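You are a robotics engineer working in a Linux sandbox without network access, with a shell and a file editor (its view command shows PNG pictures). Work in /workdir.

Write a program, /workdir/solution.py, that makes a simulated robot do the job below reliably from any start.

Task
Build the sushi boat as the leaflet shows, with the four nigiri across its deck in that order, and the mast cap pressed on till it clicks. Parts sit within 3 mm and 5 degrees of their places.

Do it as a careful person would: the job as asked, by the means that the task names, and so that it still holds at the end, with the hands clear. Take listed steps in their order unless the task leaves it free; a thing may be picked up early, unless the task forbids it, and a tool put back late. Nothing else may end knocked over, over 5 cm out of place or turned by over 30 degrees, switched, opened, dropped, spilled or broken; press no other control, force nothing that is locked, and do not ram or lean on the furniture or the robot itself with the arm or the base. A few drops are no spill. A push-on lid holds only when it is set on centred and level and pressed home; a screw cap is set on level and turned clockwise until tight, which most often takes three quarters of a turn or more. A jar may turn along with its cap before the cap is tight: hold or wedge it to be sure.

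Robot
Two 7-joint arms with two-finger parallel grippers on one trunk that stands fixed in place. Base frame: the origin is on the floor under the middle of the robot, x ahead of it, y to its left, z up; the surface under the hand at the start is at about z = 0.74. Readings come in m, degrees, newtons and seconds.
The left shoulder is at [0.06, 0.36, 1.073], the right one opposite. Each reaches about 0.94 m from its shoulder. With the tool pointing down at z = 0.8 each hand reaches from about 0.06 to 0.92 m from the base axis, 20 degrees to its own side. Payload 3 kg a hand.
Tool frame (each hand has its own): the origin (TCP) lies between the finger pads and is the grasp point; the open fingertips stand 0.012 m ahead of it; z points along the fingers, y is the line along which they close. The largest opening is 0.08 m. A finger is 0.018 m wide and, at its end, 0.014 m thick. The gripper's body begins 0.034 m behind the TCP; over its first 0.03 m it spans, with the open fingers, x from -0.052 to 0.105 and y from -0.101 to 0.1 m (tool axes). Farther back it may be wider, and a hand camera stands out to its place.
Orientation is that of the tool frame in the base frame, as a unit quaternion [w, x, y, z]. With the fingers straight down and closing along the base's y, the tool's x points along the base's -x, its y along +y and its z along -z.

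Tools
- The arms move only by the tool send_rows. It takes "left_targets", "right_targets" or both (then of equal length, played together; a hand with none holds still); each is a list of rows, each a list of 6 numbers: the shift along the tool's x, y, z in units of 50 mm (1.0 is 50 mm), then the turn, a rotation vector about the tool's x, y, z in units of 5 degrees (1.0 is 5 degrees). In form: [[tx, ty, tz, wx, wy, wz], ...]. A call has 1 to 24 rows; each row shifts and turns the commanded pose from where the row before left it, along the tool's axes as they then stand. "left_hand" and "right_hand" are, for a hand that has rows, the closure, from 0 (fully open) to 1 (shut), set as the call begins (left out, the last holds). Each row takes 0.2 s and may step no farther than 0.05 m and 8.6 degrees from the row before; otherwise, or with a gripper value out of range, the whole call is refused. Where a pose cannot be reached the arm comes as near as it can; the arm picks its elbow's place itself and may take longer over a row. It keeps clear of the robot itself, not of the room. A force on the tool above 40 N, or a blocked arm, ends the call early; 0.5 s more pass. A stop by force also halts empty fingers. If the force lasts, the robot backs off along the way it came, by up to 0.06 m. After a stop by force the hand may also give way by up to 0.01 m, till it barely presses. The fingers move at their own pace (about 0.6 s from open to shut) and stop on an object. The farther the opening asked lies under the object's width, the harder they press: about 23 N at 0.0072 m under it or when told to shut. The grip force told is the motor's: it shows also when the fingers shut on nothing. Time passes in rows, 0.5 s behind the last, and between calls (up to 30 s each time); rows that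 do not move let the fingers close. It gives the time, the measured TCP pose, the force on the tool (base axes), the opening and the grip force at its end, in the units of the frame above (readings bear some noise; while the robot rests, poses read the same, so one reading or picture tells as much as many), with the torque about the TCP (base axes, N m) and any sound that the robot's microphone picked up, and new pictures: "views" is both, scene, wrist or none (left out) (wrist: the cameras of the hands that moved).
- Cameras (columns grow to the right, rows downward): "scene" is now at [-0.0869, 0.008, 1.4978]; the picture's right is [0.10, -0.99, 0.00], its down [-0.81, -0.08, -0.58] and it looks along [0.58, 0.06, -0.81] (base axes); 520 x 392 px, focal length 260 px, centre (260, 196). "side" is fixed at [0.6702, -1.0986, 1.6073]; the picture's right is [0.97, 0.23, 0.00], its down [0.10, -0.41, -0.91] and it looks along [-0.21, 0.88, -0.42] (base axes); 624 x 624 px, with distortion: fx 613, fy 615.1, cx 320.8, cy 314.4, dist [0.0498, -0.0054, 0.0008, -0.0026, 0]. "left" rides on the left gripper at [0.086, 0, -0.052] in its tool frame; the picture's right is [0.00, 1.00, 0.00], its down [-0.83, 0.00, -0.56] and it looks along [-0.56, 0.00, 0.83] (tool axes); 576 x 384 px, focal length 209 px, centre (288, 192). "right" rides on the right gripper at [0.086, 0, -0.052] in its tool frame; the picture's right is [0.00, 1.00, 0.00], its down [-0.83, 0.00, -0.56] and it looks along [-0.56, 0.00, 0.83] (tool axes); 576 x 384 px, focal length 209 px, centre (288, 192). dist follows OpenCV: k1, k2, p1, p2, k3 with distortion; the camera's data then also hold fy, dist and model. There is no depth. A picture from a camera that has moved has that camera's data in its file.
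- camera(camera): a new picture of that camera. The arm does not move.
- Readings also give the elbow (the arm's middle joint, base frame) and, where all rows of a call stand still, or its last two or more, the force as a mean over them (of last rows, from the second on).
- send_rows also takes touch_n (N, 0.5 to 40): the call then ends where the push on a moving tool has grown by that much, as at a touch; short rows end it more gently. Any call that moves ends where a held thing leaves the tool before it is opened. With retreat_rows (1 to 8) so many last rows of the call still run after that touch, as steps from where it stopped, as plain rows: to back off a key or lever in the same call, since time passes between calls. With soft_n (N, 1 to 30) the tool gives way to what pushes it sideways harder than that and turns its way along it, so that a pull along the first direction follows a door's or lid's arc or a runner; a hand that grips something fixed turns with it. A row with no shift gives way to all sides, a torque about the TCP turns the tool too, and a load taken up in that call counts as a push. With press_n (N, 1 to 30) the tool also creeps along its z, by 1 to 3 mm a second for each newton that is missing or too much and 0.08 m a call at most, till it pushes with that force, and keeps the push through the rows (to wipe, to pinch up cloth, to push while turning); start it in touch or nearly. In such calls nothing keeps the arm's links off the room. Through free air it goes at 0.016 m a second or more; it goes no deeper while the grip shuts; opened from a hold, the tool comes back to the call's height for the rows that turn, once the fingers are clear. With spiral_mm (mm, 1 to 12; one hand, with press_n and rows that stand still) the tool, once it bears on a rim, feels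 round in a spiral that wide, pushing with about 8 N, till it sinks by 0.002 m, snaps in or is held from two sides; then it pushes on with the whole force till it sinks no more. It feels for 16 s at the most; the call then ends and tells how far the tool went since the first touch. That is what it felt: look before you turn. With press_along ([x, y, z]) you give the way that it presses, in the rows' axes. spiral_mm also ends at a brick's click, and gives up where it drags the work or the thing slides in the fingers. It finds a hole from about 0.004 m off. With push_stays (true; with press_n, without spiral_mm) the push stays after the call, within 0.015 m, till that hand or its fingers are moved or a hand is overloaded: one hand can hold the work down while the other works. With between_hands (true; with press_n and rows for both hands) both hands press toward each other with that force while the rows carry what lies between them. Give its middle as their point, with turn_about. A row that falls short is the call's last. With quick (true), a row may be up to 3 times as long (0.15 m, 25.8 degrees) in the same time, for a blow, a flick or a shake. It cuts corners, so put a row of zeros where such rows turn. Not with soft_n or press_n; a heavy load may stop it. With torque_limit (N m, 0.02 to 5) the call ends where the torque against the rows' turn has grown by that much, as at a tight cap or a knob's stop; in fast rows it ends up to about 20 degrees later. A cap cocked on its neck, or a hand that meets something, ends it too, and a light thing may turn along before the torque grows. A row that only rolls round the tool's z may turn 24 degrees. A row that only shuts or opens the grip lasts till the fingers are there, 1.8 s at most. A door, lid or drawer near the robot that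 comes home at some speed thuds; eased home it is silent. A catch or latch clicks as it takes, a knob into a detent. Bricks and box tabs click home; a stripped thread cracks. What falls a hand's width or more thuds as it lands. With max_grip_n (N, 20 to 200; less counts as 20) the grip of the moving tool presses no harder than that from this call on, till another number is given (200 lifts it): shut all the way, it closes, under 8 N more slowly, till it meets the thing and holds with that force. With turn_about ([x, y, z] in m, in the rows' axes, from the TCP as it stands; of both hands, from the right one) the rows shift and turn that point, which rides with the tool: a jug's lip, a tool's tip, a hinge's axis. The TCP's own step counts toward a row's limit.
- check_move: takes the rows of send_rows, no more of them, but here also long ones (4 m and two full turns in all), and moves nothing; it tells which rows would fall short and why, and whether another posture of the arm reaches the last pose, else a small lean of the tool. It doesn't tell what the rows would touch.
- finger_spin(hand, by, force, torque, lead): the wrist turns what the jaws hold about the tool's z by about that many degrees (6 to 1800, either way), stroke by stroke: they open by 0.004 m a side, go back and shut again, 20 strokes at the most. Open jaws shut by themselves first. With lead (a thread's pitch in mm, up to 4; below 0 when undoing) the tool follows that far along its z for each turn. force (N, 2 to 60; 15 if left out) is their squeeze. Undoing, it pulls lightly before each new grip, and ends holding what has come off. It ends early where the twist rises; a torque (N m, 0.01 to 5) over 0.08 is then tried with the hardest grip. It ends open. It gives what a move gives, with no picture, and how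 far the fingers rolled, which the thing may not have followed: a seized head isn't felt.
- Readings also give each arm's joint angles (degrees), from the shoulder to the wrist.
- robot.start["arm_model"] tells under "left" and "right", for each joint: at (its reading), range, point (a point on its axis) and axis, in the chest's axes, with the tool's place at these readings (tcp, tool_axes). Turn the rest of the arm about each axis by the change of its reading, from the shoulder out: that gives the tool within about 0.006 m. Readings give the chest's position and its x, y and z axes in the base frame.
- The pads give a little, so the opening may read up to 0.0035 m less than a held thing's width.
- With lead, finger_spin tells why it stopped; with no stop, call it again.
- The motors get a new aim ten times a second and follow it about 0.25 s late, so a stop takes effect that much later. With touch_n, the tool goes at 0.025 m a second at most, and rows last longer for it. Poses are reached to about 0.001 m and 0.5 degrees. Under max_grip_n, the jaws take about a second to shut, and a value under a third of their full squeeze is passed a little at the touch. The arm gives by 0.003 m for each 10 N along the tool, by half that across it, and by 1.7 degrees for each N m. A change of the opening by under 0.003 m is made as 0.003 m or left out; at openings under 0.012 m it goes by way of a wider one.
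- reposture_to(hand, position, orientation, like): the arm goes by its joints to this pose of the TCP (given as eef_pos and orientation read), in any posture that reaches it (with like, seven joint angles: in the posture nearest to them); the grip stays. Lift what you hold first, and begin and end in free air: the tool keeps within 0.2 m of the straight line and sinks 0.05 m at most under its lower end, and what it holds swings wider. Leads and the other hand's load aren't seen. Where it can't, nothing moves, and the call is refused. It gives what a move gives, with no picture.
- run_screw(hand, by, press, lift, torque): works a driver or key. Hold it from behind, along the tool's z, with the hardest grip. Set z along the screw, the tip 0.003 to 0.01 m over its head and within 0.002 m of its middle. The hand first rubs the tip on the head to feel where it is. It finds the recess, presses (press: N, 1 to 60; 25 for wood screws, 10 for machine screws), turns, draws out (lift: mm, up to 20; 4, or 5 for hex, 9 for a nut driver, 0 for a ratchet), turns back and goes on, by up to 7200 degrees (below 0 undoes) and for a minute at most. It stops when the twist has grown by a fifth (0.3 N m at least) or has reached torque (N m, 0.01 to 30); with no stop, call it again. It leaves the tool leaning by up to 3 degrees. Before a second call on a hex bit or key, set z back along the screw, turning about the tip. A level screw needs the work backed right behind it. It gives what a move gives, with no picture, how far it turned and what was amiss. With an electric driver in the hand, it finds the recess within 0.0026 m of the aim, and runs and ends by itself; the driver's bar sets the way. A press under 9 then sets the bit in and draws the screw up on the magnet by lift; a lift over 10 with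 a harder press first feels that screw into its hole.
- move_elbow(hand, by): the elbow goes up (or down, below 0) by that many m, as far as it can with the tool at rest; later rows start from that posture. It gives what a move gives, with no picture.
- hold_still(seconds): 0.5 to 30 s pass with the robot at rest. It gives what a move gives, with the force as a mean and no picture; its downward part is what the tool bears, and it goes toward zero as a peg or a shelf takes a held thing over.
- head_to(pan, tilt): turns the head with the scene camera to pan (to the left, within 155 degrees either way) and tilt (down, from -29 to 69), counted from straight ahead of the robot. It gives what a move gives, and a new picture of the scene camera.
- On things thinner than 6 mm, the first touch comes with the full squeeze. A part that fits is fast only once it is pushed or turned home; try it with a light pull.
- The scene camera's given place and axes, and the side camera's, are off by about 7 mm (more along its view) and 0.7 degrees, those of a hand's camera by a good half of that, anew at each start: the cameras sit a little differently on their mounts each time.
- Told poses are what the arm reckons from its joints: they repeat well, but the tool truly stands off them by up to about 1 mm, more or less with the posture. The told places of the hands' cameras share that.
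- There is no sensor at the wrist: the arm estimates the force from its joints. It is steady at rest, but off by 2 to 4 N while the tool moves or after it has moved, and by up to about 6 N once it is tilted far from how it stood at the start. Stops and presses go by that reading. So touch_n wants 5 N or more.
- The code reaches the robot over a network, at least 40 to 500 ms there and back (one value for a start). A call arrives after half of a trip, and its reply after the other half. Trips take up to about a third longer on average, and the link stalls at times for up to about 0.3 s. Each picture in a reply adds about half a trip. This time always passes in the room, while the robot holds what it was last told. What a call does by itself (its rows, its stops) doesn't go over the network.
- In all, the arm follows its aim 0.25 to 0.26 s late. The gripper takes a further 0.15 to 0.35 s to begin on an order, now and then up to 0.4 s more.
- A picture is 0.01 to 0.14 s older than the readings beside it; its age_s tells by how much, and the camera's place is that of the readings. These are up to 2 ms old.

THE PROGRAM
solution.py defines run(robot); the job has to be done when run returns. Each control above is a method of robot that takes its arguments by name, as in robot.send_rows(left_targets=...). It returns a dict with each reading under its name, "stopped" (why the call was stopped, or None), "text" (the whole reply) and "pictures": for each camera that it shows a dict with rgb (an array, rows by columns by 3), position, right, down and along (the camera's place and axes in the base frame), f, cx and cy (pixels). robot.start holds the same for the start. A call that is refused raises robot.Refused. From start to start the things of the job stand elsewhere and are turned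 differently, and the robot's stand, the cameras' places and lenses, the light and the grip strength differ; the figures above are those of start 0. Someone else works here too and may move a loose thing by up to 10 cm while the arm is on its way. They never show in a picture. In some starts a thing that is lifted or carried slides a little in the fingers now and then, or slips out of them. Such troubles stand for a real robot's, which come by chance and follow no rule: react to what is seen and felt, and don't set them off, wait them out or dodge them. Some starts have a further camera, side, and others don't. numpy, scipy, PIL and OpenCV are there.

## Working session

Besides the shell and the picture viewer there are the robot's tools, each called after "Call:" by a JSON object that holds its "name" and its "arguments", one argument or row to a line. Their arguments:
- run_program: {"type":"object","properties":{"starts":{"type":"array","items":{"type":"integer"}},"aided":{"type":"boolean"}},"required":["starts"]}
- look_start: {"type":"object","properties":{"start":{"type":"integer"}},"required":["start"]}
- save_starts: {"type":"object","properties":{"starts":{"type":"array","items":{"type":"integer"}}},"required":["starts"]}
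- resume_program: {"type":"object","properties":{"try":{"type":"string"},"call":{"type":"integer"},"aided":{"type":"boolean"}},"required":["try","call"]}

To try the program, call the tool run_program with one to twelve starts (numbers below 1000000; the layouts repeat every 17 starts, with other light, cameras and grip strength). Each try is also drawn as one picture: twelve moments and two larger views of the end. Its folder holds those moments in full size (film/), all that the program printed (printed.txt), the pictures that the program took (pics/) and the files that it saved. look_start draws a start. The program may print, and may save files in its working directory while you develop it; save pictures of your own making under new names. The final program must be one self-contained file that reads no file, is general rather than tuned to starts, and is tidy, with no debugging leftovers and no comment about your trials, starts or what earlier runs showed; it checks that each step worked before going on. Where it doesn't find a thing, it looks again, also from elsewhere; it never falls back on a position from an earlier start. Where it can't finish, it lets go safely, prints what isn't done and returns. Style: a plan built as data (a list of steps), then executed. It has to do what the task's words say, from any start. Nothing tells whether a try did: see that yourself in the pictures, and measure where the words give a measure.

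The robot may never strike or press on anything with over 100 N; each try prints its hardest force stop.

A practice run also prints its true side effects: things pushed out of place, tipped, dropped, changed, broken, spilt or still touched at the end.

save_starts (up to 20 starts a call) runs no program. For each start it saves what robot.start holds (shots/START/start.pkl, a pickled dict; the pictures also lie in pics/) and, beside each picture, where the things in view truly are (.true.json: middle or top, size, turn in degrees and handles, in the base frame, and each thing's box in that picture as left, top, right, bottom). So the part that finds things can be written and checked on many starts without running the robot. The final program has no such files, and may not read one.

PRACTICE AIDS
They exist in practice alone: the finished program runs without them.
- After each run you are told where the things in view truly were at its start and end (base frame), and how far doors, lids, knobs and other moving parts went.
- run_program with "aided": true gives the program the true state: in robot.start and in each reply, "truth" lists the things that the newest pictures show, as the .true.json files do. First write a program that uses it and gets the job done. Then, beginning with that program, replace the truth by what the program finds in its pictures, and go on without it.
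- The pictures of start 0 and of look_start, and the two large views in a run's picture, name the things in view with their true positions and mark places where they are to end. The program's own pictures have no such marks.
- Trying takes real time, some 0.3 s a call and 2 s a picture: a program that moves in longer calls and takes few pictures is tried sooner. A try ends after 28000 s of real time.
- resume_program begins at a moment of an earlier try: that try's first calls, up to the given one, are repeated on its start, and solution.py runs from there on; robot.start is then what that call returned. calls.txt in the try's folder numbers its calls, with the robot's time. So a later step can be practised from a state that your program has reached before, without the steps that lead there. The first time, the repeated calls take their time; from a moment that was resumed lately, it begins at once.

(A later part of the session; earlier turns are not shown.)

```bash
cd /workdir; export OMP_NUM_THREADS=1 OPENBLAS_NUM_THREADS=1; grep -n "def squeeze_gently" -A8 src/j_arm.py; python3 dev/rv.py 38_68 162 192 195+ 196; cat src/g_fit.py
```

```text
107:    def squeeze_gently(self, width, opening):
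108-        """The jaws bite hard on a thing that is much wider than asked, so each try asks just a little less."""
109-        for depth in np.arange(-0.3, 5.5, 0.3):
110-            self.set_fingers(width - depth * MM)
111-            if self.feels(1.1):
112-                return
113-            self.set_fingers(opening)
114-
115-    def press(self, force, rows=10):


# ---------------------------------------------------------------- fitting poses
# The rows of a slack are the ways in which a pose may be off: in mm along, then in degrees about, the axes of its frame.

FIT_UNITS = np.repeat([MM, DEG], 3)
FREE = np.diag([5, 5, 4, 8, 8, 8])
LEVEL = np.diag([8, 8, 0.5, 0.2, 0.2, 8])
FLAT = np.diag([8, 8, 0.002, 0.002, 0.002, 8])
UPRIGHT = np.diag([2, 2, 0.3, 0.02, 0.02, 3])
SEATED = np.diag([2, 2, 2, 1, 1, 3])
IN_SOCKET = np.diag([1, 1, 0.4, 0.3, 0.3, 0.5])
JUST_GRIPPED = np.diag([0.1, 0.5, 0.03, 0.03, 0.03, 0.1])
STEADY = np.diag([0.2] * 6)
BETWEEN_PADS = np.diag([4, 0.2, 4, 0.3, 5, 0.3])
HANGING = np.diag([0.05, 0.05, 0.3, 0.1, 3, 0.1])
MOUNT_SLACK = np.diag([3, 3, 7, 0.3, 0.3, 0.3])


def stiffness_of(*slacks):
    return block_diag(*(np.linalg.inv(slack.T @ slack) for slack in slacks))


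def nudged(thing, step):
    """The thing's pose after a shift and a turn about its pivot."""
    return shift(*thing.pivot) @ from_vector(step * FIT_UNITS) @ shift(*-thing.pivot) @ thing.pose


class Trace:
    """Edge points of a thing in a picture, and how fast they move across their edges with its pose or the camera's."""

    def __init__(self, thing, view, index):
        frame, edges = view.frame(thing), thing.shape.edges
        pose = frame @ thing.pose
        points = apply(pose, edges.points[index])
        self.image, self.numbers = view.image, edges.numbers[index]
        self.span = 3 * MM * view.lens.focal / np.median(points[:, 2])
        self.pixels, self.normals = edge_normals(points, edges.tangents[index] @ pose[:3, :3].T, view.lens)
        slopes = pixel_slopes(points, self.normals, view.lens)
        twists = np.cross(points - apply(frame, thing.pivot), slopes)
        self.by_thing = np.c_[slopes @ frame[:3, :3], twists @ frame[:3, :3]] * FIT_UNITS
        self.by_camera = -np.c_[slopes, np.cross(points, slopes)] * FIT_UNITS

    def contrasts(self, reach):
        return contrasts(self.image, self.pixels, self.normals, reach, self.span)

    def match(self, reach):
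        """Offsets to the edges in the picture, and how far each can be trusted."""
        offsets, contrast = likeliest_edges(self.contrasts(reach + 0.5), reach)
        weights = np.minimum(1, contrast / max(0.12, 0.05 * reach)) ** 2 / (1 + (offsets / (0.3 * reach)) ** 2) ** 2
        return offsets, weights * np.where(crowded(self.pixels, self.normals, self.numbers), 0.1, 1)


def traces(thing, views, scene):
    shown = [(view, view.edges_of(thing, scene)) for view in views]
    return [Trace(thing, view, index) for view, index in shown if len(index) > 3]


def scan(thing, slack, views, scene, reach=24):
    """Moves a thing to where, within its slack, its edges meet the most contrast."""
    found, random = traces(thing, views, scene), np.random.default_rng(0)
    if not found:
        return
    keep = random.permutation(sum(len(trace.pixels) for trace in found))[:800]
    slopes = np.vstack([trace.by_thing for trace in found])[keep]
    profiles = np.vstack([trace.contrasts(reach) for trace in found])[keep]
    profiles = profiles / (profiles + 0.15)
    profiles[:, [0, -1]] = profiles.mean()
    steps, stiffness = np.zeros((1, 6)), stiffness_of(slack)
    for scale, blur in ((1, 3), (0.5, 2.5), (0.3, 2), (0.2, 1.5), (0.1, 1), (0.05, 1)):
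        steps = np.vstack([steps, random.choice(steps, 1200) + random.normal(size=(1200, len(slack))) @ slack * scale])
        places = np.clip(np.rint(2 * (steps @ slopes.T + reach)), 0, 4 * reach).astype(int)
        scores = gaussian_filter1d(profiles, blur, axis=1)[np.arange(len(keep)), places].mean(axis=1)
        steps = steps[np.argsort(0.002 * (steps @ stiffness * steps).sum(axis=1) - scores)[:20]]
    thing.pose = nudged(thing, steps[0])


def adjust(slacks, views, scene, reaches=(3, 3, 2, 2, 1.5, 1.5), cameras=()):
    """Moves things, each with its slack, and cameras on their mounts, till the edges fall on those in the pictures."""
    movers = [*slacks, *cameras]
    stiffness = stiffness_of(*slacks.values(), *[MOUNT_SLACK] * len(cameras))
    moved = np.zeros((len(movers), 6))
    for number, reach in enumerate(reaches):
        if number % 4 == 0:
            shown = {(thing, view): view.edges_of(thing, scene) for thing in slacks for view in views}
        matrix, pull = stiffness.copy(), -stiffness @ moved.ravel()
        for (thing, view), index in shown.items():
            if len(index) > 3:
                trace = Trace(thing, view, index)
                offsets, weights = trace.match(reach)
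                slopes = np.zeros((len(index), len(movers), 6))
                slopes[:, movers.index(thing)] = trace.by_thing
                if view.camera in cameras:
                    slopes[:, movers.index(view.camera)] = trace.by_camera
                slopes = slopes.reshape(len(index), -1)
                matrix += slopes.T @ (slopes * weights[:, None])
                pull += slopes.T @ (weights * offsets)
        steps = np.linalg.solve(matrix, pull).reshape(-1, 6)
        moved += steps
        for mover, step in zip(movers, steps):
            if mover in slacks:
                mover.pose = nudged(mover, step)
            else:
                mover.mount = mover.mount @ from_vector(step * FIT_UNITS)


def edge_support(thing, views, scene):
    """The share of the thing's edges in view that the pictures show. Out of the hand, its ends count like its sides."""
    found = traces(thing, views, scene)
    if not found:
        return 0
    across = unit(np.vstack([trace.by_thing[:, :3] for trace in found]))
    rarity = (across @ np.linalg.inv(across.T @ across / len(across) + 0.02 * np.eye(3)) * across).sum(axis=1)
    hits = np.concatenate([trace.match(3)[1] > 0.08 for trace in found])
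    return np.average(hits, weights=None if thing.held else rarity)


def fit(thing, slack, views, scene):
    """Fits a thing to the edges in the pictures and gives the support that it finds there."""
    scan(thing, slack, views, scene)
    adjust({thing: slack}, views, scene)
    return edge_support(thing, views, scene)


def track(thing, slack, views, scene):
    """Like fit, but keeps to the edges nearest to the thing's pose unless others bear it out clearly better."""
    near, far = thing.at(thing.pose), thing.at(thing.pose)
    adjust({near: slack}, views, scene)
    supports = edge_support(near, views, scene), fit(far, slack, views, scene)
    support, thing.pose = (supports[1], far.pose) if supports[1] > supports[0] + 0.1 else (supports[0], near.pose)
    return support


def pose_in_hand(thing, view, scene, downs):
    """Where a held thing is now: as before, or clearly slid or swung between the pads; None if it is neither."""
    steady = thing.at(thing.pose)
    adjust({steady: STEADY}, [view], scene)
    support, in_view = edge_support(steady, [view], scene), len(view.edges_of(steady, scene)) + 1
    absent = in_view > 15 and support < 0.3 * thing.sharpness
    best = max(support / 0.65, 0.55), None if absent else thing.pose
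    sliding = np.vstack([STEADY, np.pad(3 * downs, ((0, 0), (0, 3))), np.diag([0, 0, 0, 0.5, 8 if thing.soft else 0.3, 0])])
    starts = [(shift(*down * slide * MM) @ turn('y', swing), sliding, 1)
              for down, slide, swing in itertools.product(downs, (0, 5, 10), (0, -20, 20) if thing.soft else (0,))]
    starts += [(shift(x * MM) @ turn('y', swing), BETWEEN_PADS, 0.85) for x, swing in ((-4, 0), (4, 0), (0, -10), (0, 10))]
    for start, slack, trust in starts if best[0] < 1 else []:
        trial = thing.at(start @ thing.pose)
        support = trust * fit(trial, slack, [view], scene) * min(1, len(view.edges_of(trial, scene)) / in_view)
        best = max(best, (support, trial.pose), key=itemgetter(0))
    return best[1]
```

View /workdir/v/d.png

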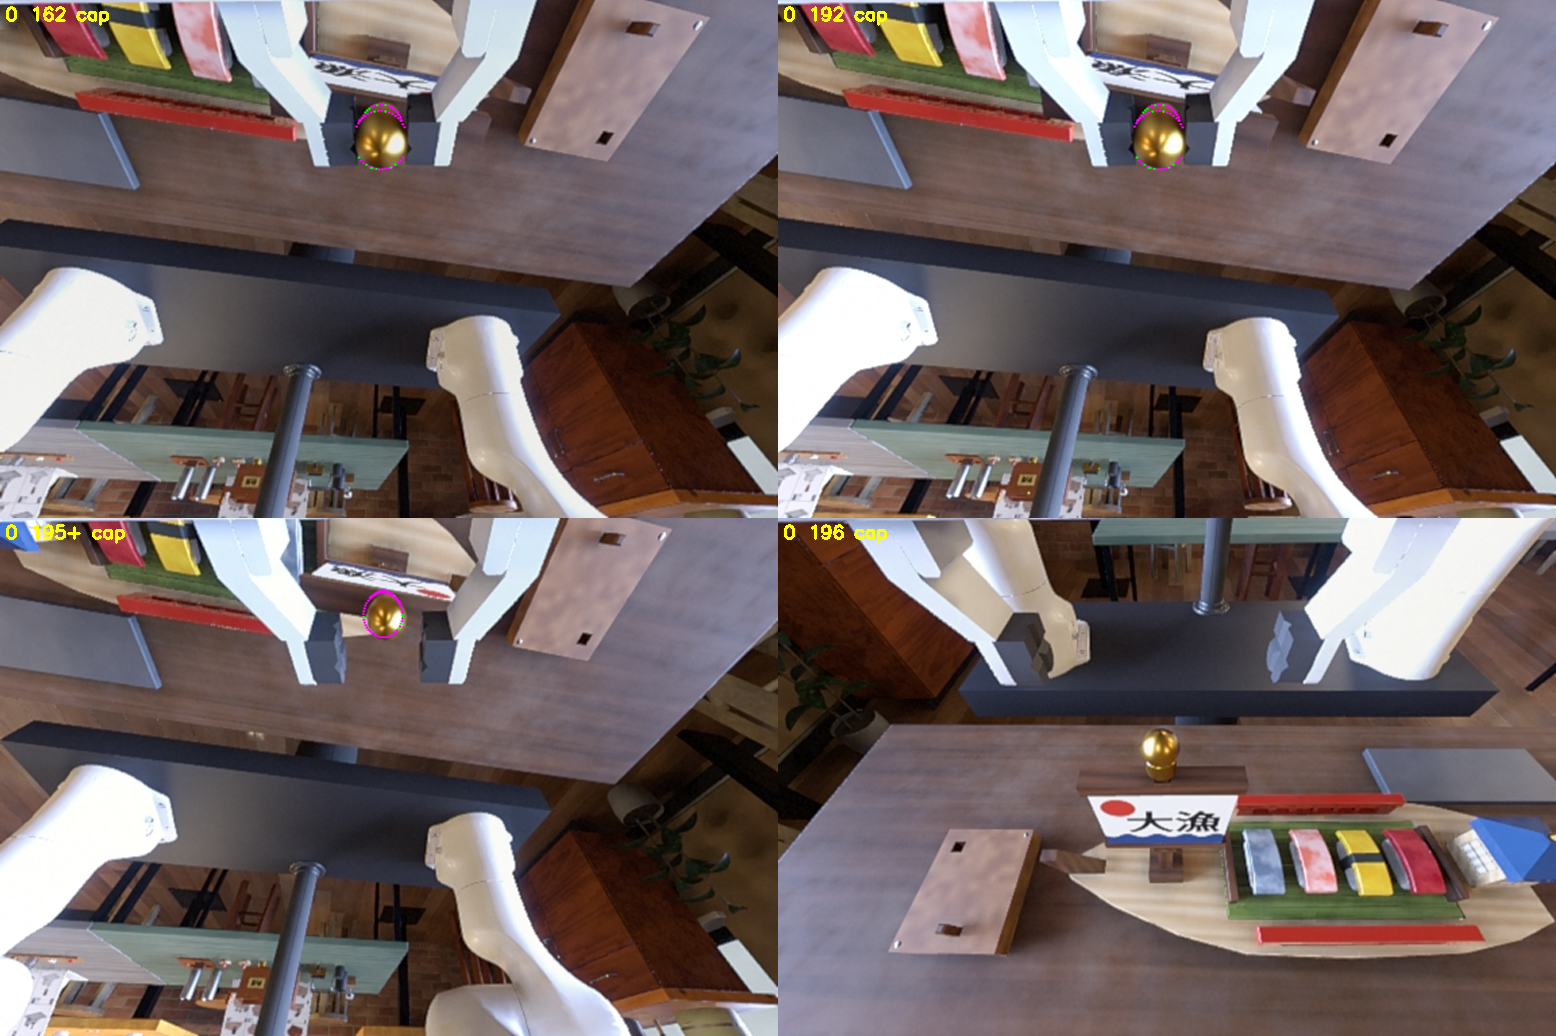

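```bash
cd /workdir; cat src/h_find.py; grep -n "class Thing" -A62 src/*.py | cut -d- -f3- | head -80
```

```text
# ---------------------------------------------------------------- finding things

WORK_AREA = np.array([(0.22, -0.7), (0.86, 0.7)])
LEVELS = TABLE + np.array([0, 12, 26, HULL_TOP - 12, HULL_TOP]) * MM
merit_of = itemgetter(1)


class Search:
    """Tries poses of a thing, within a radius of a point, against the colours in some pictures."""

    def __init__(self, thing, views, scene, near=UP, radius=np.inf):
        self.thing, self.shape, self.views, self.scene = thing, thing.shape, views, scene
        self.near, self.radius = near, radius
        skin, probes = self.shape.skin, self.shape.probes
        self.points, self.normals = skin.points[probes], skin.normals[probes]
        materials, self.layers = np.unique(skin.colours[probes], return_inverse=True)
        self.maps = [view.evidence(materials, scene) for view in views]

    def scores(self, poses):
        """For each pose: the evidence for it, and the most that these pictures could give."""
        total, most = np.zeros((2, len(poses)))
        points, normals = self.points.T.astype(np.float32), self.normals.T.astype(np.float32)
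        for view, maps in zip(self.views, self.maps):
            local = view.frame(self.thing) @ poses
            middles = self.middles(local)
            near = view.lens.covers(middles + [0, 0, 2 * self.shape.radius], 0)
            local = local[near].astype(np.float32)
            x, y, z = (local[:, :3, :3] @ points + local[:, :3, 3:]).transpose(1, 0, 2)
            scale = np.float32(view.lens.focal) / np.maximum(z, 0.01)
            columns, rows = (np.clip(value * scale + np.float32(centre + 0.5), 0, int(size - 1)).astype(np.int32)
                             for value, centre, size in zip((x, y), view.lens.centre, view.lens.size))
            facing = -((local[:, None, :3, 3] @ local[:, :3, :3])[:, 0] @ normals + (points * normals).sum(axis=0))
            weights, values = np.maximum(facing, 0), maps[self.layers, rows, columns]
            share = 1 / np.linalg.norm(middles[near], axis=1) / len(self.layers)
            total[near] += share * (weights * (values + 0.2 * (values != 0))).sum(axis=1)
            most[near] += share * (weights * (values != 0)).sum(axis=1)
        return total, most

    def middles(self, poses):
        return poses[:, :3, :3] @ self.shape.middle + poses[:, :3, 3]

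    def possible(self, poses):
        """Those of the poses that are in the work area and not inside another thing."""
        middles = self.middles(poses)
        free = ((middles[:, :2] > WORK_AREA[0]) & (middles[:, :2] < WORK_AREA[1] + self.shape.radius / 2)).all(axis=1)
        free &= np.linalg.norm((middles - self.near)[:, :2], axis=1) < self.radius
        points = self.points[:15] @ poses[:, :3, :3].transpose(0, 2, 1) + poses[:, None, :3, 3]
        free &= points[:, :, 2].min(axis=1) > TABLE - 6 * MM
        for other in self.scene:
            back = inverse(other.pose)
            free &= ~other.shape.contains(apply(back, middles), 3 * MM)
            free[free] = other.shape.contains(apply(back, points[free]), -3 * MM).sum(axis=1) < 4
        return poses[free]

    def guesses(self, layer, lifts, lean, count):
        """Poses that put some point of one material on the line of sight through a pixel of its colour."""
        rays, chances = [], []
        for view, maps in zip(self.views, self.maps):
            labels = cv2.connectedComponents((cv2.blur(maps[layer], (3, 3)) > 0.3).astype(np.uint8))[1]
            rows, columns = np.nonzero(labels)
            chances.append(np.minimum(1, (100 / np.bincount(labels.ravel())[labels[rows, columns]]) ** 0.5))
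            sights = np.c_[(np.c_[columns, rows] - view.lens.centre) / view.lens.focal, np.ones(len(rows))]
            rays.append(np.c_[np.tile(view.pose[:3, 3], (len(rows), 1)), sights @ view.pose[:3, :3].T])
        rays, chances = np.vstack(rays), np.concatenate(chances)
        if not len(rays):
            return np.zeros((0, 4, 4))
        rays = RANDOM.choice(rays, 8 * count, p=chances / chances.sum())
        resting = [raised(rest, TABLE + lift * MM - self.shape.lowest(rest))
                   for rest in self.thing.rests or [np.eye(4)] for lift in lifts]
        poses = RANDOM.choice(resting, len(rays))
        spins = Rotation.from_rotvec(np.outer(RANDOM.uniform(0, 2 * np.pi, len(rays)), UP))
        leans = Rotation.from_rotvec(RANDOM.normal(size=(len(rays), 3)) * lean * DEG)
        poses[:, :3, :3] = (spins * leans).as_matrix() @ poses[:, :3, :3]
        points = RANDOM.choice(self.points[self.layers == layer], len(rays))
        points = (poses[:, :3, :3] @ points[..., None])[..., 0] + poses[:, :3, 3]
        reach = (points[:, 2] - rays[:, 2]) / np.minimum(rays[:, 5], -0.01)
        poses[:, :3, 3] += rays[:, :3] + reach[:, None] * rays[:, 3:] - points
        return self.possible(poses)[:count]

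    def varied(self, poses, steps):
        """The poses, each shifted and turned about the middle of the thing's colours by its step."""
        result = poses.copy()
        result[:, :3, :3] = Rotation.from_rotvec(steps[:, 3:]).as_matrix() @ poses[:, :3, :3]
        result[:, :3, 3] += steps[:, :3] + (poses - result)[:, :3, :3] @ self.points.mean(axis=0)
        return result

    def climb(self, poses, slack, rounds, brood=32):
        """Moves each pose, again and again, to the mean of the best among others near it."""
        spread = np.tile(slack * FIT_UNITS, (len(poses), 1))
        for _ in range(rounds):
            steps = RANDOM.normal(size=(len(poses), brood, 6)) * spread[:, None]
            scores = self.scores(self.varied(np.repeat(poses, brood, axis=0), steps.reshape(-1, 6)))[0]
            best = np.take_along_axis(steps, np.argsort(-scores.reshape(-1, brood, 1), axis=1)[:, :6], axis=1)
            poses = self.varied(poses, best.mean(axis=1))
            spread = 0.55 * spread + 0.42 * np.sqrt((best ** 2).mean(axis=1))
        return poses

    def distinct(self, poses, count, distance, angle):
        """The best of the poses, without those that are near a better one."""
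        poses, chosen = poses[np.argsort(-self.scores(poses)[0])], []
        while len(poses) and len(chosen) < count:
            chosen.append(poses[0])
            twins = (poses[0] @ self.thing.spins)[:, :3, :3].reshape(-1, 9)
            cosines = ((poses[:, :3, :3].reshape(-1, 9) @ twins.T).max(axis=1) - 1) / 2
            distances = np.linalg.norm(self.middles(poses) - self.middles(poses[:1]), axis=1)
            poses = poses[(distances > distance) | (cosines < np.cos(angle * DEG))]
        return np.reshape(chosen, (-1, 4, 4))

    def alternatives(self, pose):
        """Poses that are easily mistaken for this one: slid along the thing's length, or turned round."""
        offsets = np.linspace(-0.5, 0.5, 41) * self.shape.radius
        offset = offsets[self.scores(pose @ np.array([shift(x) for x in offsets]))[0].argmax()]
        poses = [pose @ shift(offset)] if abs(offset) > 8 * MM else []
        if self.thing.folds == 1:
            poses.append(pose @ turn('z', 180))
        if tilt_of(pose) > 60:
            poses += [self.varied(pose[None], np.array([[0, 0, 0, 0, 0, k * np.pi / 2]]))[0] for k in (1, 2, 3)]
        return poses

    def swept(self, pose):
        """The pose turned about the colour at the thing's tip, with its foot on the table, to where its edges show."""
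        tip = self.points.mean(axis=0)
        place = apply(pose, tip)
        tilt = np.arccos(np.clip((place[2] - TABLE - 6 * MM) / tip[2], -1, 1)) / DEG
        poses = np.array([shift(*place) @ turn('z', angle) @ turn('y', tilt) @ shift(*-tip) for angle in range(0, 360, 2)])
        return max(self.possible(poses), default=pose, key=lambda pose: sum(
            trace.match(3)[1].sum() for trace in traces(self.thing.at(pose), self.views, self.scene)))

    def candidates(self, lifts, effort, lean):
        radius = np.linalg.norm(np.ptp(self.points, axis=0)) / 2
        step = np.clip(radius / MM / 12, min(4, radius / MM / 4), None)
        slack = np.array([step, step, min(step, 3), 8, 8, 15] if self.thing.rests else [step, step, 0, 0, 0, 8])
        counts = 10 * effort * np.bincount(self.layers)
        poses = np.vstack([self.guesses(layer, lifts, lean, count) for layer, count in enumerate(counts)])
        poses = self.distinct(poses, 24 * effort, radius / 2, 30)
        for rounds, count, scale in ((5, 6 * effort, 1), (14, 4 * effort, 0.6)):
            if len(poses):
                poses = self.distinct(self.possible(self.climb(poses, slack * scale, rounds)), count, radius / 4, 20)
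        return [self.swept(pose) for pose in poses[:4]] if self.thing.name == 'mast' else list(poses)

    def judge(self, pose):
        """The pose fitted to the edges, and how well colours and edges bear it out (0 if they don't).

        Where the thing was last seen, its edges are enough: glare or shade may hide its colours.
        """
        trial = self.thing.at(pose)
        support = fit_resting(trial, self.views, self.scene)
        (total,), (most,) = self.scores(trial.pose[None])
        if self.thing.pose is not None and support > 0.5 and np.less(apart(trial.pose, self.thing.pose), (0.004, 5)).all():
            total = max(total, 0.2 * most)
        DBG.append((trial.name, trial.pose, total, most, support))
        shown = most > 0.06 * len(self.views) ** 0.5 and support > trial.sharpness
        shown = shown and total > most * (0.15 if support < 0.6 else -0.1) and len(self.possible(trial.pose[None]))
        return trial.pose, (total + 0.2 * most) * support ** 2 * shown


def levelled(thing):
    """The thing's pose set flat on the surface that it seems to rest on."""
    ups = np.vstack([(rest @ thing.spins)[:, 2, :3] for rest in thing.rests or [np.eye(4)]]) @ thing.pose[:3, :3].T
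    up = ups[ups[:, 2].argmax()]
    axis = np.cross(up, UP)
    pose = nudged(thing, np.r_[0, 0, 0, unit(axis) * np.arctan2(np.linalg.norm(axis), up[2]) / DEG])
    lifts = LEVELS - thing.shape.lowest(pose)
    return raised(pose, lifts[np.abs(lifts).argmin()])


def fit_resting(thing, views, scene):
    """Fits a thing to the edges in the pictures, as lying flat unless it clearly leans; gives the support."""
    flat, leaning = thing.at(levelled(thing)), thing.at(thing.pose)
    support, thing.pose = fit(flat, LEVEL, views, scene), flat.pose
    other = 0.92 * fit(leaning, FREE, views, scene) if thing.rests else 0
    distance, angle = apart(leaning.pose, levelled(leaning))
    clearly = other > support + (0 if angle > 6 or distance > 4 * MM else 0.15)
    if clearly and thing.shape.lowest(leaning.pose) > TABLE - 4 * MM:
        support, thing.pose = other, leaning.pose
    return support


def shows(thing, views, scene):
    """Whether the pictures show the thing at its pose: by its edges, or by some of them and by its colours."""
    trial = thing.at(thing.pose)
    adjust({trial: 3 * STEADY}, views, scene)
    support = edge_support(trial, views, scene)
    (colour,), _ = Search(trial, views, scene).scores(trial.pose[None])
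    return support > 0.5 or (support > 0.6 * thing.sharpness and colour > 0.025 * len(views))


def find(thing, views, scene, lifts, near, radius):
    """The pose at which both the colours and the edges show the thing, or None; lifts are heights (mm) to try."""
    search = Search(thing, views, scene, near, radius)
    for effort, lean in ((2, 0), (6, 0), (6, 30))[:3 if thing.rests else 2]:
        poses = search.candidates(lifts, effort, lean) + ([] if thing.pose is None else [thing.pose])
        best = max(map(search.judge, poses), key=merit_of, default=(None, 0))
        if merit_of(best):
            for _ in range(2):
                best = max([best, *map(search.judge, search.alternatives(best[0]))], key=merit_of)
            return best[0]
    return None
src/f_view.py:6:class Thing:
    """Its pose is in the base frame or, while it is held, in the frame of the tool."""
    name: str
    shape: Shape
    pose: np.ndarray = None
    held: bool = False
    folds: int = 1      # it is the same after so many equal turns about z
    rests: tuple = ()   # the ways it can lie, the proper one first; none for a thing that is never tilted
    falls: tuple = ()   # further ways in which it can lie after a fall
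    grips: tuple = ()
    soft: bool = False
    hangs: bool = False  # so far below the fingers that the least swing counts
    sharpness: float = 0.33  # the least share of its edges that show in a picture
    misses: Counter = field(default_factory=Counter)  # how often an arm has failed with a grip

    @property
    def middle(self):
        return apply(self.pose, self.shape.middle)

    @property
    def pivot(self):
        return np.zeros(3) if self.held else self.middle

    @property
    def stands(self):
        """Whether it is upright, as it can be only in a hole or on a peg."""
        return self.hangs and tilt_of(self.pose) < 10

    @cached_property
    def spins(self):
        return np.array([turn('z', 360 * k / self.folds) for k in range(self.folds)])

    def at(self, pose):
        return replace(self, pose=pose)

    def allow_falls(self):
        self.rests, self.falls = [*self.rests[:1], *self.falls, *self.rests[1:]], ()


class Camera:
    """A hand's camera: where it is said to sit on the tool, and where it has been found to sit."""

    def __init__(self, lens, nominal):
        self.lens, self.nominal, self.mount = lens, nominal, nominal

    def viewpoint(self, target, distance, bearing, elevation):
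        """The tool's pose that makes the camera look at the target from this direction (degrees)."""
        tool = turn('z', bearing) @ turn('y', elevation - 56) @ POINT_DOWN
        camera = tool @ self.mount
        return shift(*(target - distance * camera[:3, 2] - camera[:3, 3])) @ tool


class View:
    def __init__(self, camera, rgb, tool, opening):
        self.camera, self.lens, self.rgb, self.tool = camera, camera.lens, rgb, tool
        self.image = rgb.astype(np.float32) / 255
        self.hand = Thing('hand', hand_shape(round(opening / MM) - 1, 3, whole=False), shift(z=MM), held=True)

    @property
    def pose(self):
        return self.tool @ self.camera.mount

    def frame(self, thing):
```

```bash
cd /workdir; export OMP_NUM_THREADS=1 OPENBLAS_NUM_THREADS=1; python3 dev/rv.py 38_68 197+ 199+ | head; grep -n "PRINT\|stop:" runs/038_start68/log.txt | cut -c1-130 | head -40
```

```text
21: 136.1 PRINT moved: deck 78 at 136.1
37: 193.4   stop: stopped in row 1 (right hand): the force on the tool passed  heard None F [1.3 0.2 1.0]
68: 291.6 PRINT Setback: found no free way
74: 319.4 PRINT Setback: the arm fell short
146: 543.7 PRINT Setback: found no free way
157: 577.9 PRINT Setback: found no free way
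161: 580.6 PRINT Setback: found no free way
165: 584.2 PRINT Setback: found no free way
330:1201.5 PRINT Setback: the arm fell short
336:1226.7 PRINT Setback: the arm fell short
404:1413.0 PRINT moved: cap 237 at 1413.0
407:1445.7 PRINT moved: cap 110 at 1445.7
409:1445.7 PRINT Setback: found no way to grip the cap
413:1481.7 PRINT moved: cap 22 at 1481.7
415:1481.7 PRINT Setback: found no way to grip the cap
419:1534.6 PRINT moved: cap 194 at 1534.6
421:1559.1   stop: stopped in row 3 (left hand): the force on the tool passed i heard None F [-1.7 -0.6 3.0]
422:1559.1 PRINT Setback: stopped in row 3 (left hand): the force on the tool passed its limit at 40 N (the readings are from afte
459:1605.7   stop: stopped in row 4 (left hand): the force on the tool passed i heard None F [-2.8 0.4 5.1]
460:1605.7 PRINT Setback: stopped in row 4 (left hand): the force on the tool passed its limit at 53 N (the readings are from afte
463:1619.0   stop: stopped in row 4 (left hand): the force on the tool passed i heard None F [0.3 0.4 0.0]
464:1619.0 PRINT Setback: stopped in row 4 (left hand): the force on the tool passed its limit at 40 N (the readings are from afte
467:1636.0   stop: stopped in row 3 (left hand): the force on the tool passed i heard None F [-0.2 0.2 0.5]
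468:1636.0 PRINT Setback: stopped in row 3 (left hand): the force on the tool passed its limit at 40 N (the readings are from afte
471:1654.0   stop: stopped in row 7 (left hand): the force on the tool passed i heard None F [-0.4 1.0 0.2]
472:1654.0 PRINT Setback: stopped in row 7 (left hand): the force on the tool passed its limit at 40 N (the readings are from afte
475:1672.8   stop: stopped in row 8 (left hand): the force on the tool passed i heard None F [-0.2 0.8 0.2]
476:1672.8 PRINT Setback: stopped in row 8 (left hand): the force on the tool passed its limit at 40 N (the readings are from afte
481:1703.3 PRINT moved: cap 116 at 1703.3
485:1733.6 PRINT moved: cap 53 at 1733.6
487:1754.8   stop: stopped in row 8 (left hand): the force on the tool passed i heard None F [-0.8 0.2 0.8]
488:1754.8 PRINT Setback: stopped in row 8 (left hand): the force on the tool passed its limit at 40 N (the readings are from afte
494:1777.3 PRINT moved: cap 54 at 1777.3
500:1854.4 PRINT moved: cap 24 at 1854.4
505:1880.0 PRINT moved: cap 39 at 1880.0
511:1958.0 PRINT moved: cap 42 at 1958.0
513:1958.0 PRINT Setback: found no way to grip the cap
520:2058.9 PRINT Setback: found no way to grip the cap
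527:2142.0 PRINT Setback: found no way to grip the cap
534:2223.1 PRINT Setback: found no way to grip the cap
```

View /workdir/v/d.png

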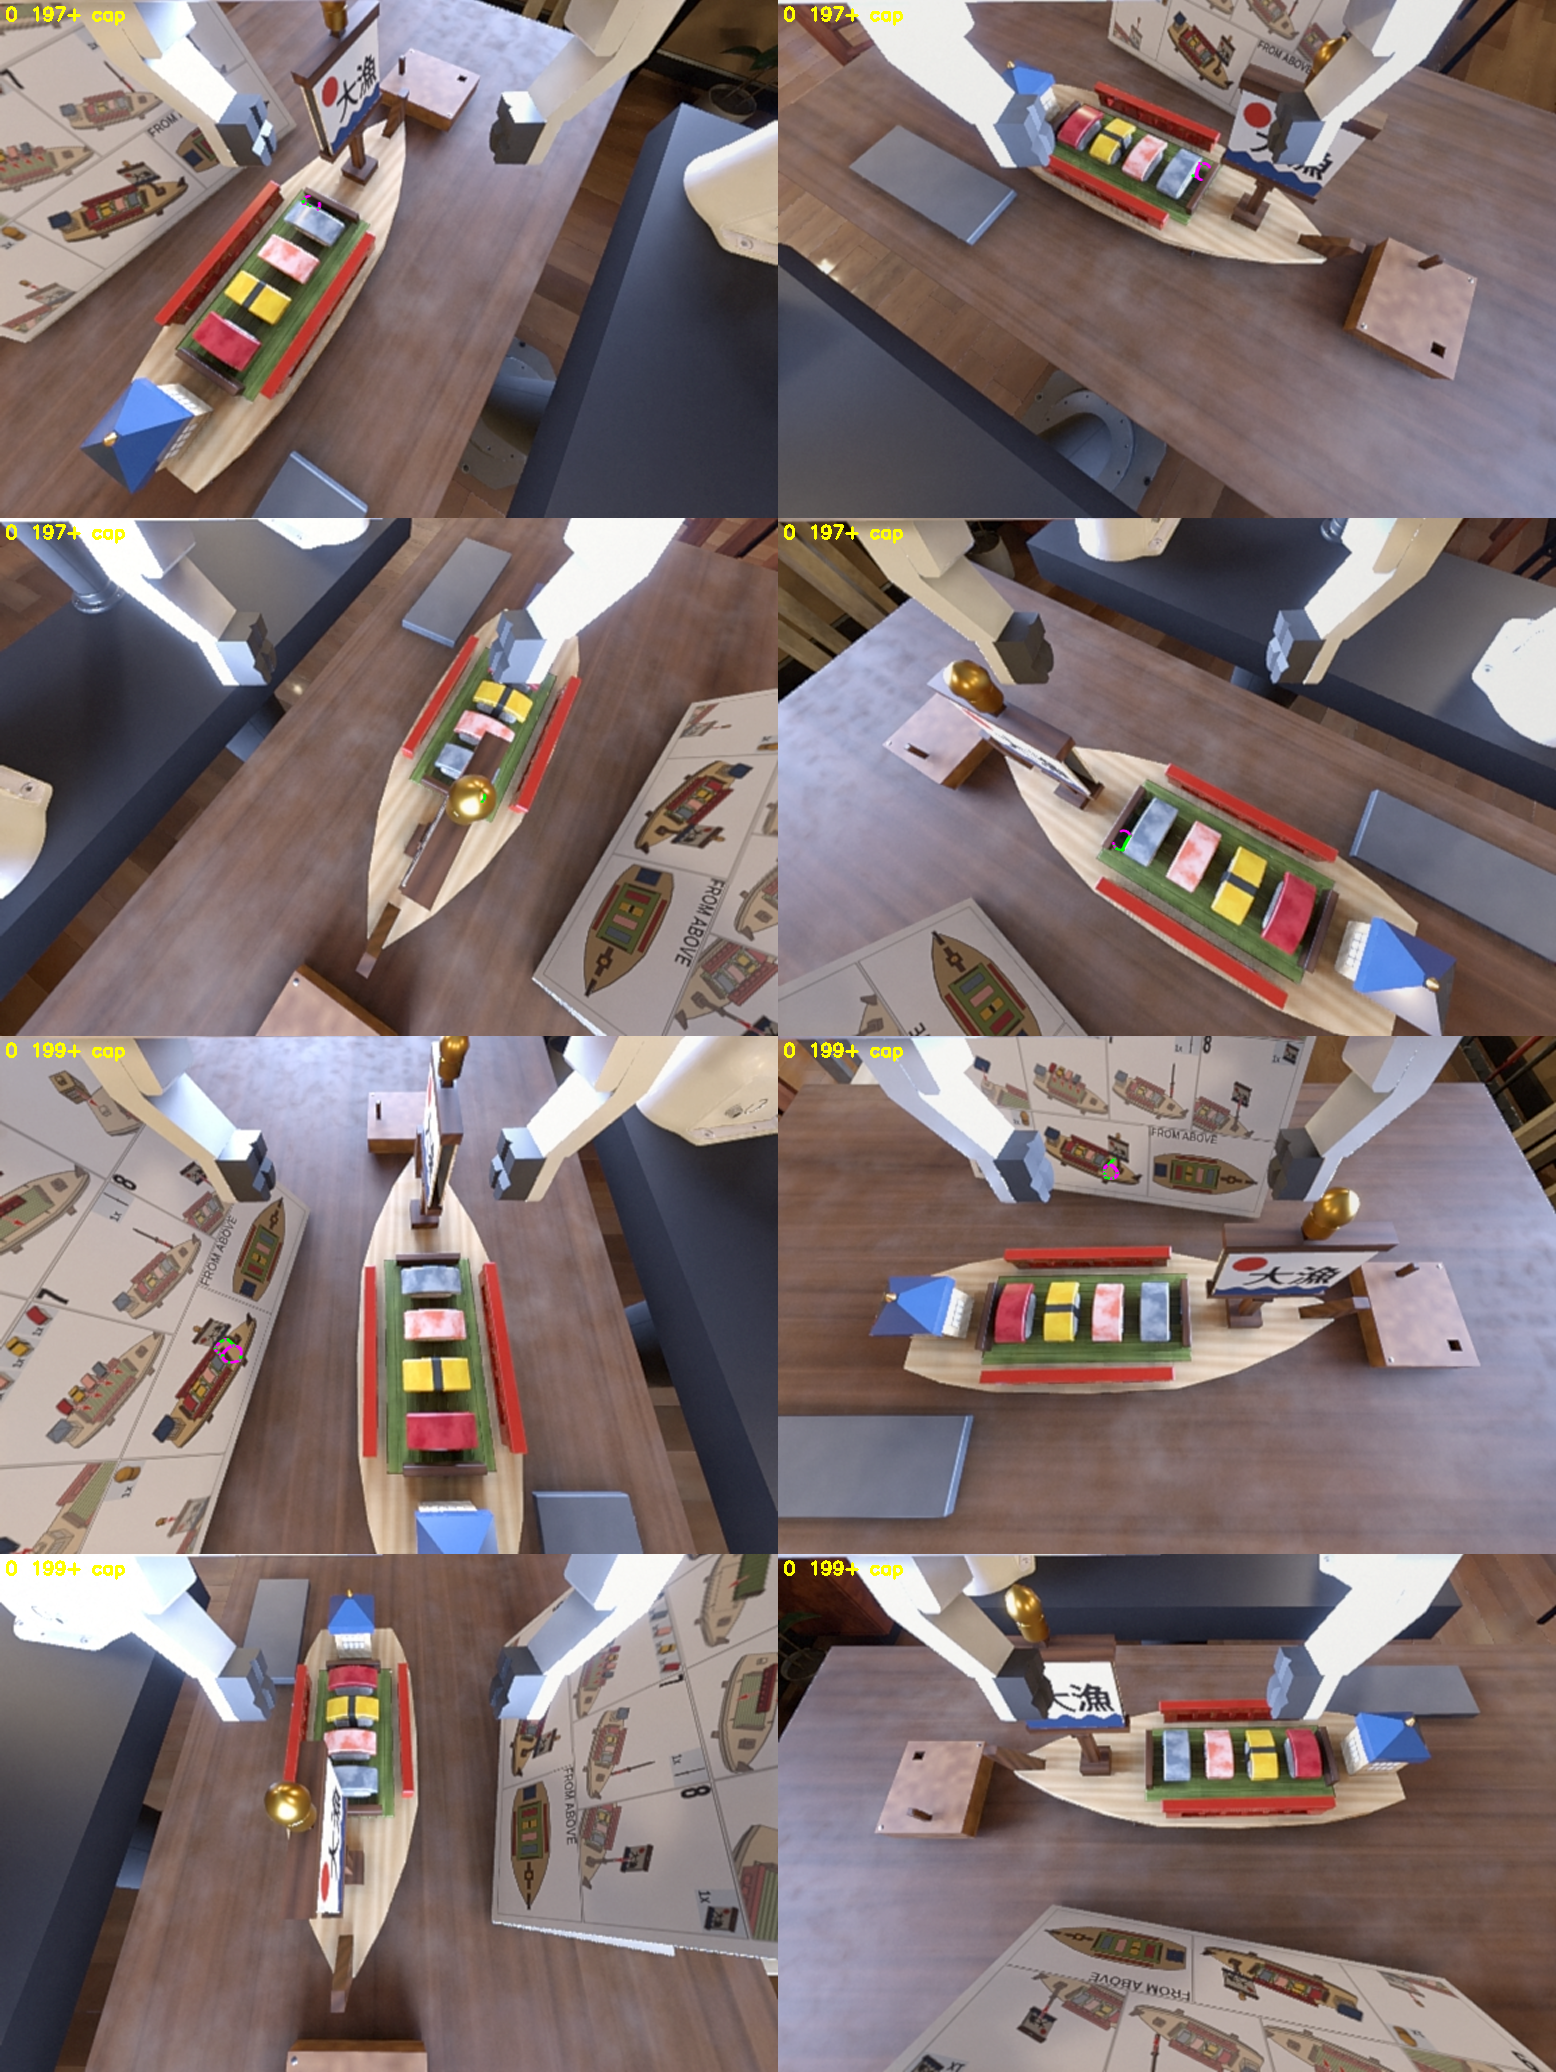

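```bash
cd /workdir; sed -n '22,40p;64,78p;143,166p;419,432p' runs/038_start68/log.txt | cut -c1-140; sed -n 1,85p src/d_chain.py
```

```text
 136.1 APPROACH deck right cost0.1 w8 open26 lean12 [100.3 0.0 26.0] call 59
 148.7  #16 spot deck 3 views ratio0.98 sup0.80 moved9 err[0.4 1.2 -0.9] yaw0.1 tilt0/0
 148.7   shows True v23 0.70 col0.307
 148.7 GRASP deck
 156.2   shows True v24 0.84 col0.181
 164.1  #17 deck  held 0.92 err[0.3 0.4 -0.1] yaw-0.0 tilt0/0
 164.1   gap7.7 force31.2 in hand [-0.5 -0.3 -0.2 -0.0 -0.0 0.1]
 164.1 INSERT deck call 75
 176.9  #18 deck  held 0.67 err[1.5 -0.1 -0.2] yaw-0.0 tilt0/0
 176.9  #19 hull  0.73>0.83  [0.3 -0.1 -0.2 0.0 -0.1 0.1] err[1.0 -0.0 -0.2] yaw0.0 tilt0/0
 182.3  #20 deck  held 0.72 err[1.1 -0.1 0.2] yaw-0.2 tilt0/1
 182.3  #21 hull  0.80>0.80  [0.0 0.0 -0.2 -0.0 -0.1 -0.0] err[1.0 0.0 -0.2] yaw0.0 tilt0/0
 187.7  #22 deck  held 0.71 err[0.9 0.2 -0.6] yaw-0.2 tilt0/1
 187.7  #23 hull  0.79>0.78  [0.1 0.0 -0.2 0.0 -0.1 -0.0] err[1.1 0.0 -0.2] yaw-0.0 tilt0/0
 192.4   touch [0.3 -0.1 8.9] F [1.2 -0.3 -1.1] [0.8 -0.4 -0.5]
 193.4   stop: stopped in row 1 (right hand): the force on the tool passed  heard None F [1.3 0.2 1.0]
 193.4  #24 deck  held 0.57 err[1.0 -0.1 -1.3] yaw0.3 tilt0/0
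 193.4   lowered True pecks 1 at [0.1 -0.3 -1.2 0.0 0.0 0.3]
 193.4 RELEASE deck F [1.3 0.2 1.0]
 276.8  #37 railing  0.67>0.88  [0.1 1.9 1.5 0.3 -0.4 0.1] err[0.5 0.9 1.9] yaw0.2 tilt1/0
 276.8   shows True v50 0.88 col0.084
 276.8 IN PLACE railing
 276.8 APPROACH other railing right cost1.0 w12 open30 lean15 [0.0 0.0 22.0] call 148
 291.6 PRINT Setback: found no free way
 291.6 RECOVER
 294.0 APPROACH other railing left cost3.8 w12 open30 lean0 [0.0 0.0 22.0] call 156
 313.1  #38 spot other railing 3 views ratio0.98 sup0.95 moved2 err[-0.4 -0.5 -0.4] yaw0.2 tilt0/0
 313.1   shows True v55 0.94 col0.107
 313.1 GRASP other railing
 319.4 PRINT Setback: the arm fell short
 319.4 RECOVER
 321.6 APPROACH other railing left cost4.0 w12 open30 lean15 [0.0 0.0 22.0] call 171
 326.3 REFUSED reposture_to it found no way there; nothing moved
 329.1 REFUSED reposture_to it found no way there; nothing moved
 538.9   shows True v100 0.66 col0.195
 538.9 IN PLACE roof
 538.9 APPROACH tuna left cost3.0 w27 open39 lean20 [0.0 0.0 21.0] call 314
 543.7 PRINT Setback: found no free way
 543.7 RECOVER
 546.0 APPROACH tuna left cost3.1 w27 open39 lean20 [0.0 0.0 21.0] call 316
 561.0  #72 spot tuna 3 views ratio0.61 sup0.79 moved1 err[-0.4 -0.2 0.0] yaw-0.2 tilt0/0
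 561.0   shows True v103 0.87 col0.059
 561.0 GRASP tuna
 570.1   shows True v104 0.79 col0.024
 574.2   squeezed 26.6/2.7
 577.9  #73 tuna  held 0.77 err[-0.5 0.0 -0.4] yaw0.0 tilt0/0
 577.9   gap26.2 force2.7 in hand [-0.3 -0.1 -0.8 0.0 0.0 0.0]
 577.9 PARK tuna
 577.9 PRINT Setback: found no free way
 577.9 RECOVER
 577.9  #74 tuna  held 0.77 err[-0.5 0.0 -0.4] yaw0.0 tilt0/0
 580.6 PARK tuna
 580.6 PRINT Setback: found no free way
 580.6 RECOVER
 582.0  #75 tuna  held 0.70 err[0.1 0.2 -0.4] yaw0.0 tilt0/0
 584.2 PARK tuna
 584.2 PRINT Setback: found no free way
 584.2 RECOVER
1534.6 PRINT moved: cap 194 at 1534.6
1534.6 APPROACH cap left cost5.1 w27 open39 lean38 [6.8 0.0 15.8] call 865
1559.1   stop: stopped in row 3 (left hand): the force on the tool passed i heard None F [-1.7 -0.6 3.0]
1559.1 PRINT Setback: stopped in row 3 (left hand): the force on the tool passed its limit at 40 N (the readings are from after the stop); t
1564.3 INSPECT call 873
1586.9  #200 hull  0.89>0.98  [0.4 -1.2 0.4 0.0 0.1 -0.1] err[0.4 -0.5 0.4] yaw0.1 tilt0/0
1586.9  #201 mast  0.76>0.75  [0.1 -0.2 0.0 -0.0 -0.0 0.1] err[0.5 -0.7 0.6] yaw-0.1 tilt0/0
1586.9  #202 sail  0.80>0.80  [-0.1 -0.2 -0.2 0.4 -0.6 -0.0] err[-0.7 -1.9 -0.0] yaw-0.1 tilt1/0
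1586.9   shows True v256 0.80 col0.034
1586.9 IN PLACE sail
1586.9  #203 hull  0.97>0.97  [-0.0 -0.0 0.4 0.0 0.1 -0.0] err[0.4 -0.5 0.4] yaw0.1 tilt0/0
1586.9  #204 mackerel  0.63>0.69  [-0.4 -0.9 -0.1 -0.0 0.0 -0.1] err[0.5 -1.4 0.0] yaw-0.0 tilt0/0
1586.9   shows True v256 0.69 col0.181
1586.9 IN PLACE mackerel


# ---------------------------------------------------------------- kinematics

class Chain:
    """Forward and inverse kinematics of one arm, for many postures at once."""

    def __init__(self, model, chest):
        self.zero = np.array(model['at']) * DEG
        self.low, self.high = np.array(model['range']).T * DEG
        self.points = apply(chest, model['point'])
        self.axes = unit(np.array(model['axis']) @ chest[:3, :3].T)
        self.tool = chest @ from_axes(model['tcp'], model['tool_axes'])
        self.cross = np.array([np.cross(np.eye(3), axis) for axis in self.axes])
        self.shunned = []  # postures that the robot has refused

    def forward(self, joints):
        """Tool poses, and the points and axes of the joints."""
        angles = np.atleast_2d(joints) - self.zero
        count = len(angles)
        frame = np.tile(np.eye(4), (count, 1, 1))
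        step = frame.copy()
        points, axes = np.empty((count, 7, 3)), np.empty((count, 7, 3))
        sines, versines = np.sin(angles), 1 - np.cos(angles)
        for j, (point, axis, cross) in enumerate(zip(self.points, self.axes, self.cross)):
            points[:, j] = frame[:, :3, :3] @ point + frame[:, :3, 3]
            axes[:, j] = frame[:, :3, :3] @ axis
            step[:, :3, :3] = (np.eye(3) + sines[:, j, None, None] * cross
                               + versines[:, j, None, None] * (cross @ cross))
            step[:, :3, 3] = point - step[:, :3, :3] @ point
            frame = frame @ step
        return frame @ self.tool, points, axes

    def solve(self, targets, seeds, relax=0.3, rounds=40):
        """Postures near the seeds that reach the targets, and whether they do."""
        joints = np.array(seeds, float)
        for i in range(rounds + 1):
            tools, points, axes = self.forward(joints)
            twist = Rotation.from_matrix(targets[:, :3, :3] @ tools[:, :3, :3].transpose(0, 2, 1))
            error = np.c_[targets[:, :3, 3] - tools[:, :3, 3], 0.3 * twist.as_rotvec()]
            if i == rounds:
                break
            levers = np.cross(axes, tools[:, None, :3, 3] - points)
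            jacobian = np.concatenate([levers, 0.3 * axes], axis=2).transpose(0, 2, 1)
            wish = -relax * self.strain_slope(joints) * (i < rounds - 10)
            error = error - (jacobian @ wish[..., None])[..., 0]
            square = jacobian @ jacobian.transpose(0, 2, 1) + 2e-4 * np.eye(6)
            step = wish + (jacobian.transpose(0, 2, 1) @ np.linalg.solve(square, error[..., None]))[..., 0]
            step /= np.maximum(1, np.abs(step).max(axis=1, keepdims=True) / 0.35)
            joints = np.clip(joints + step, self.low + 4 * DEG, self.high - 4 * DEG)
        return joints, np.linalg.norm(error, axis=1) < 0.5 * MM

    def excess(self, joints):
        """How far each joint is inside the last part of its range (signed)."""
        margin = np.array([30, 20, 30, 25, 30, 25, 30]) * DEG
        low = self.low + margin + np.array([0, 0, 0, 20, 0, 20, 0]) * DEG
        return joints - np.clip(joints, low, self.high - margin)

    def strain_slope(self, joints):
        slope = self.excess(joints)
        slope[:, 2] += 0.4 * joints[:, 2]
        return slope

    def strain(self, joints):
        """A cost that is low with the elbow up and all joints well inside their ranges."""
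        shun = sum(np.exp(-((joints - posture) ** 2).sum(axis=1)) for posture in self.shunned)
        return 6 * (self.excess(joints) ** 2).sum(axis=1) + 0.4 * joints[:, 2] ** 2 + 0.1 * joints[:, 4] ** 2 + shun

    def postures(self, targets):
        """The easiest posture for each target and its strain (inf where there is none)."""
        targets = np.array(targets)
        reach = targets[:, :3, 3] - self.points[0]
        bearing = np.arctan2(reach[:, 1], reach[:, 0]) * self.axes[0, 2]
        postures, strains = np.zeros((len(targets), 7)), np.full(len(targets), np.inf)
        for twist in (0, -1, 1):
            index = np.flatnonzero(strains > 4)
            if len(index):
                seeds = np.tile(np.array([-40 * twist, 20, 40 * twist, 115, 70 * twist, 50, 0]) * DEG, (3, len(index), 1))
                seeds[..., 0] += bearing[index]
                seeds[..., 6] = np.array([[-150], [-45], [60]]) * DEG
                joints, reached = self.solve(np.tile(targets[index], (3, 1, 1)), seeds.reshape(-1, 7))
                for k, posture, strain in zip(np.tile(index, 3)[reached], joints[reached], self.strain(joints[reached])):
                    if strain < strains[k]:
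                        postures[k], strains[k] = posture, strain
        return postures, strains
```

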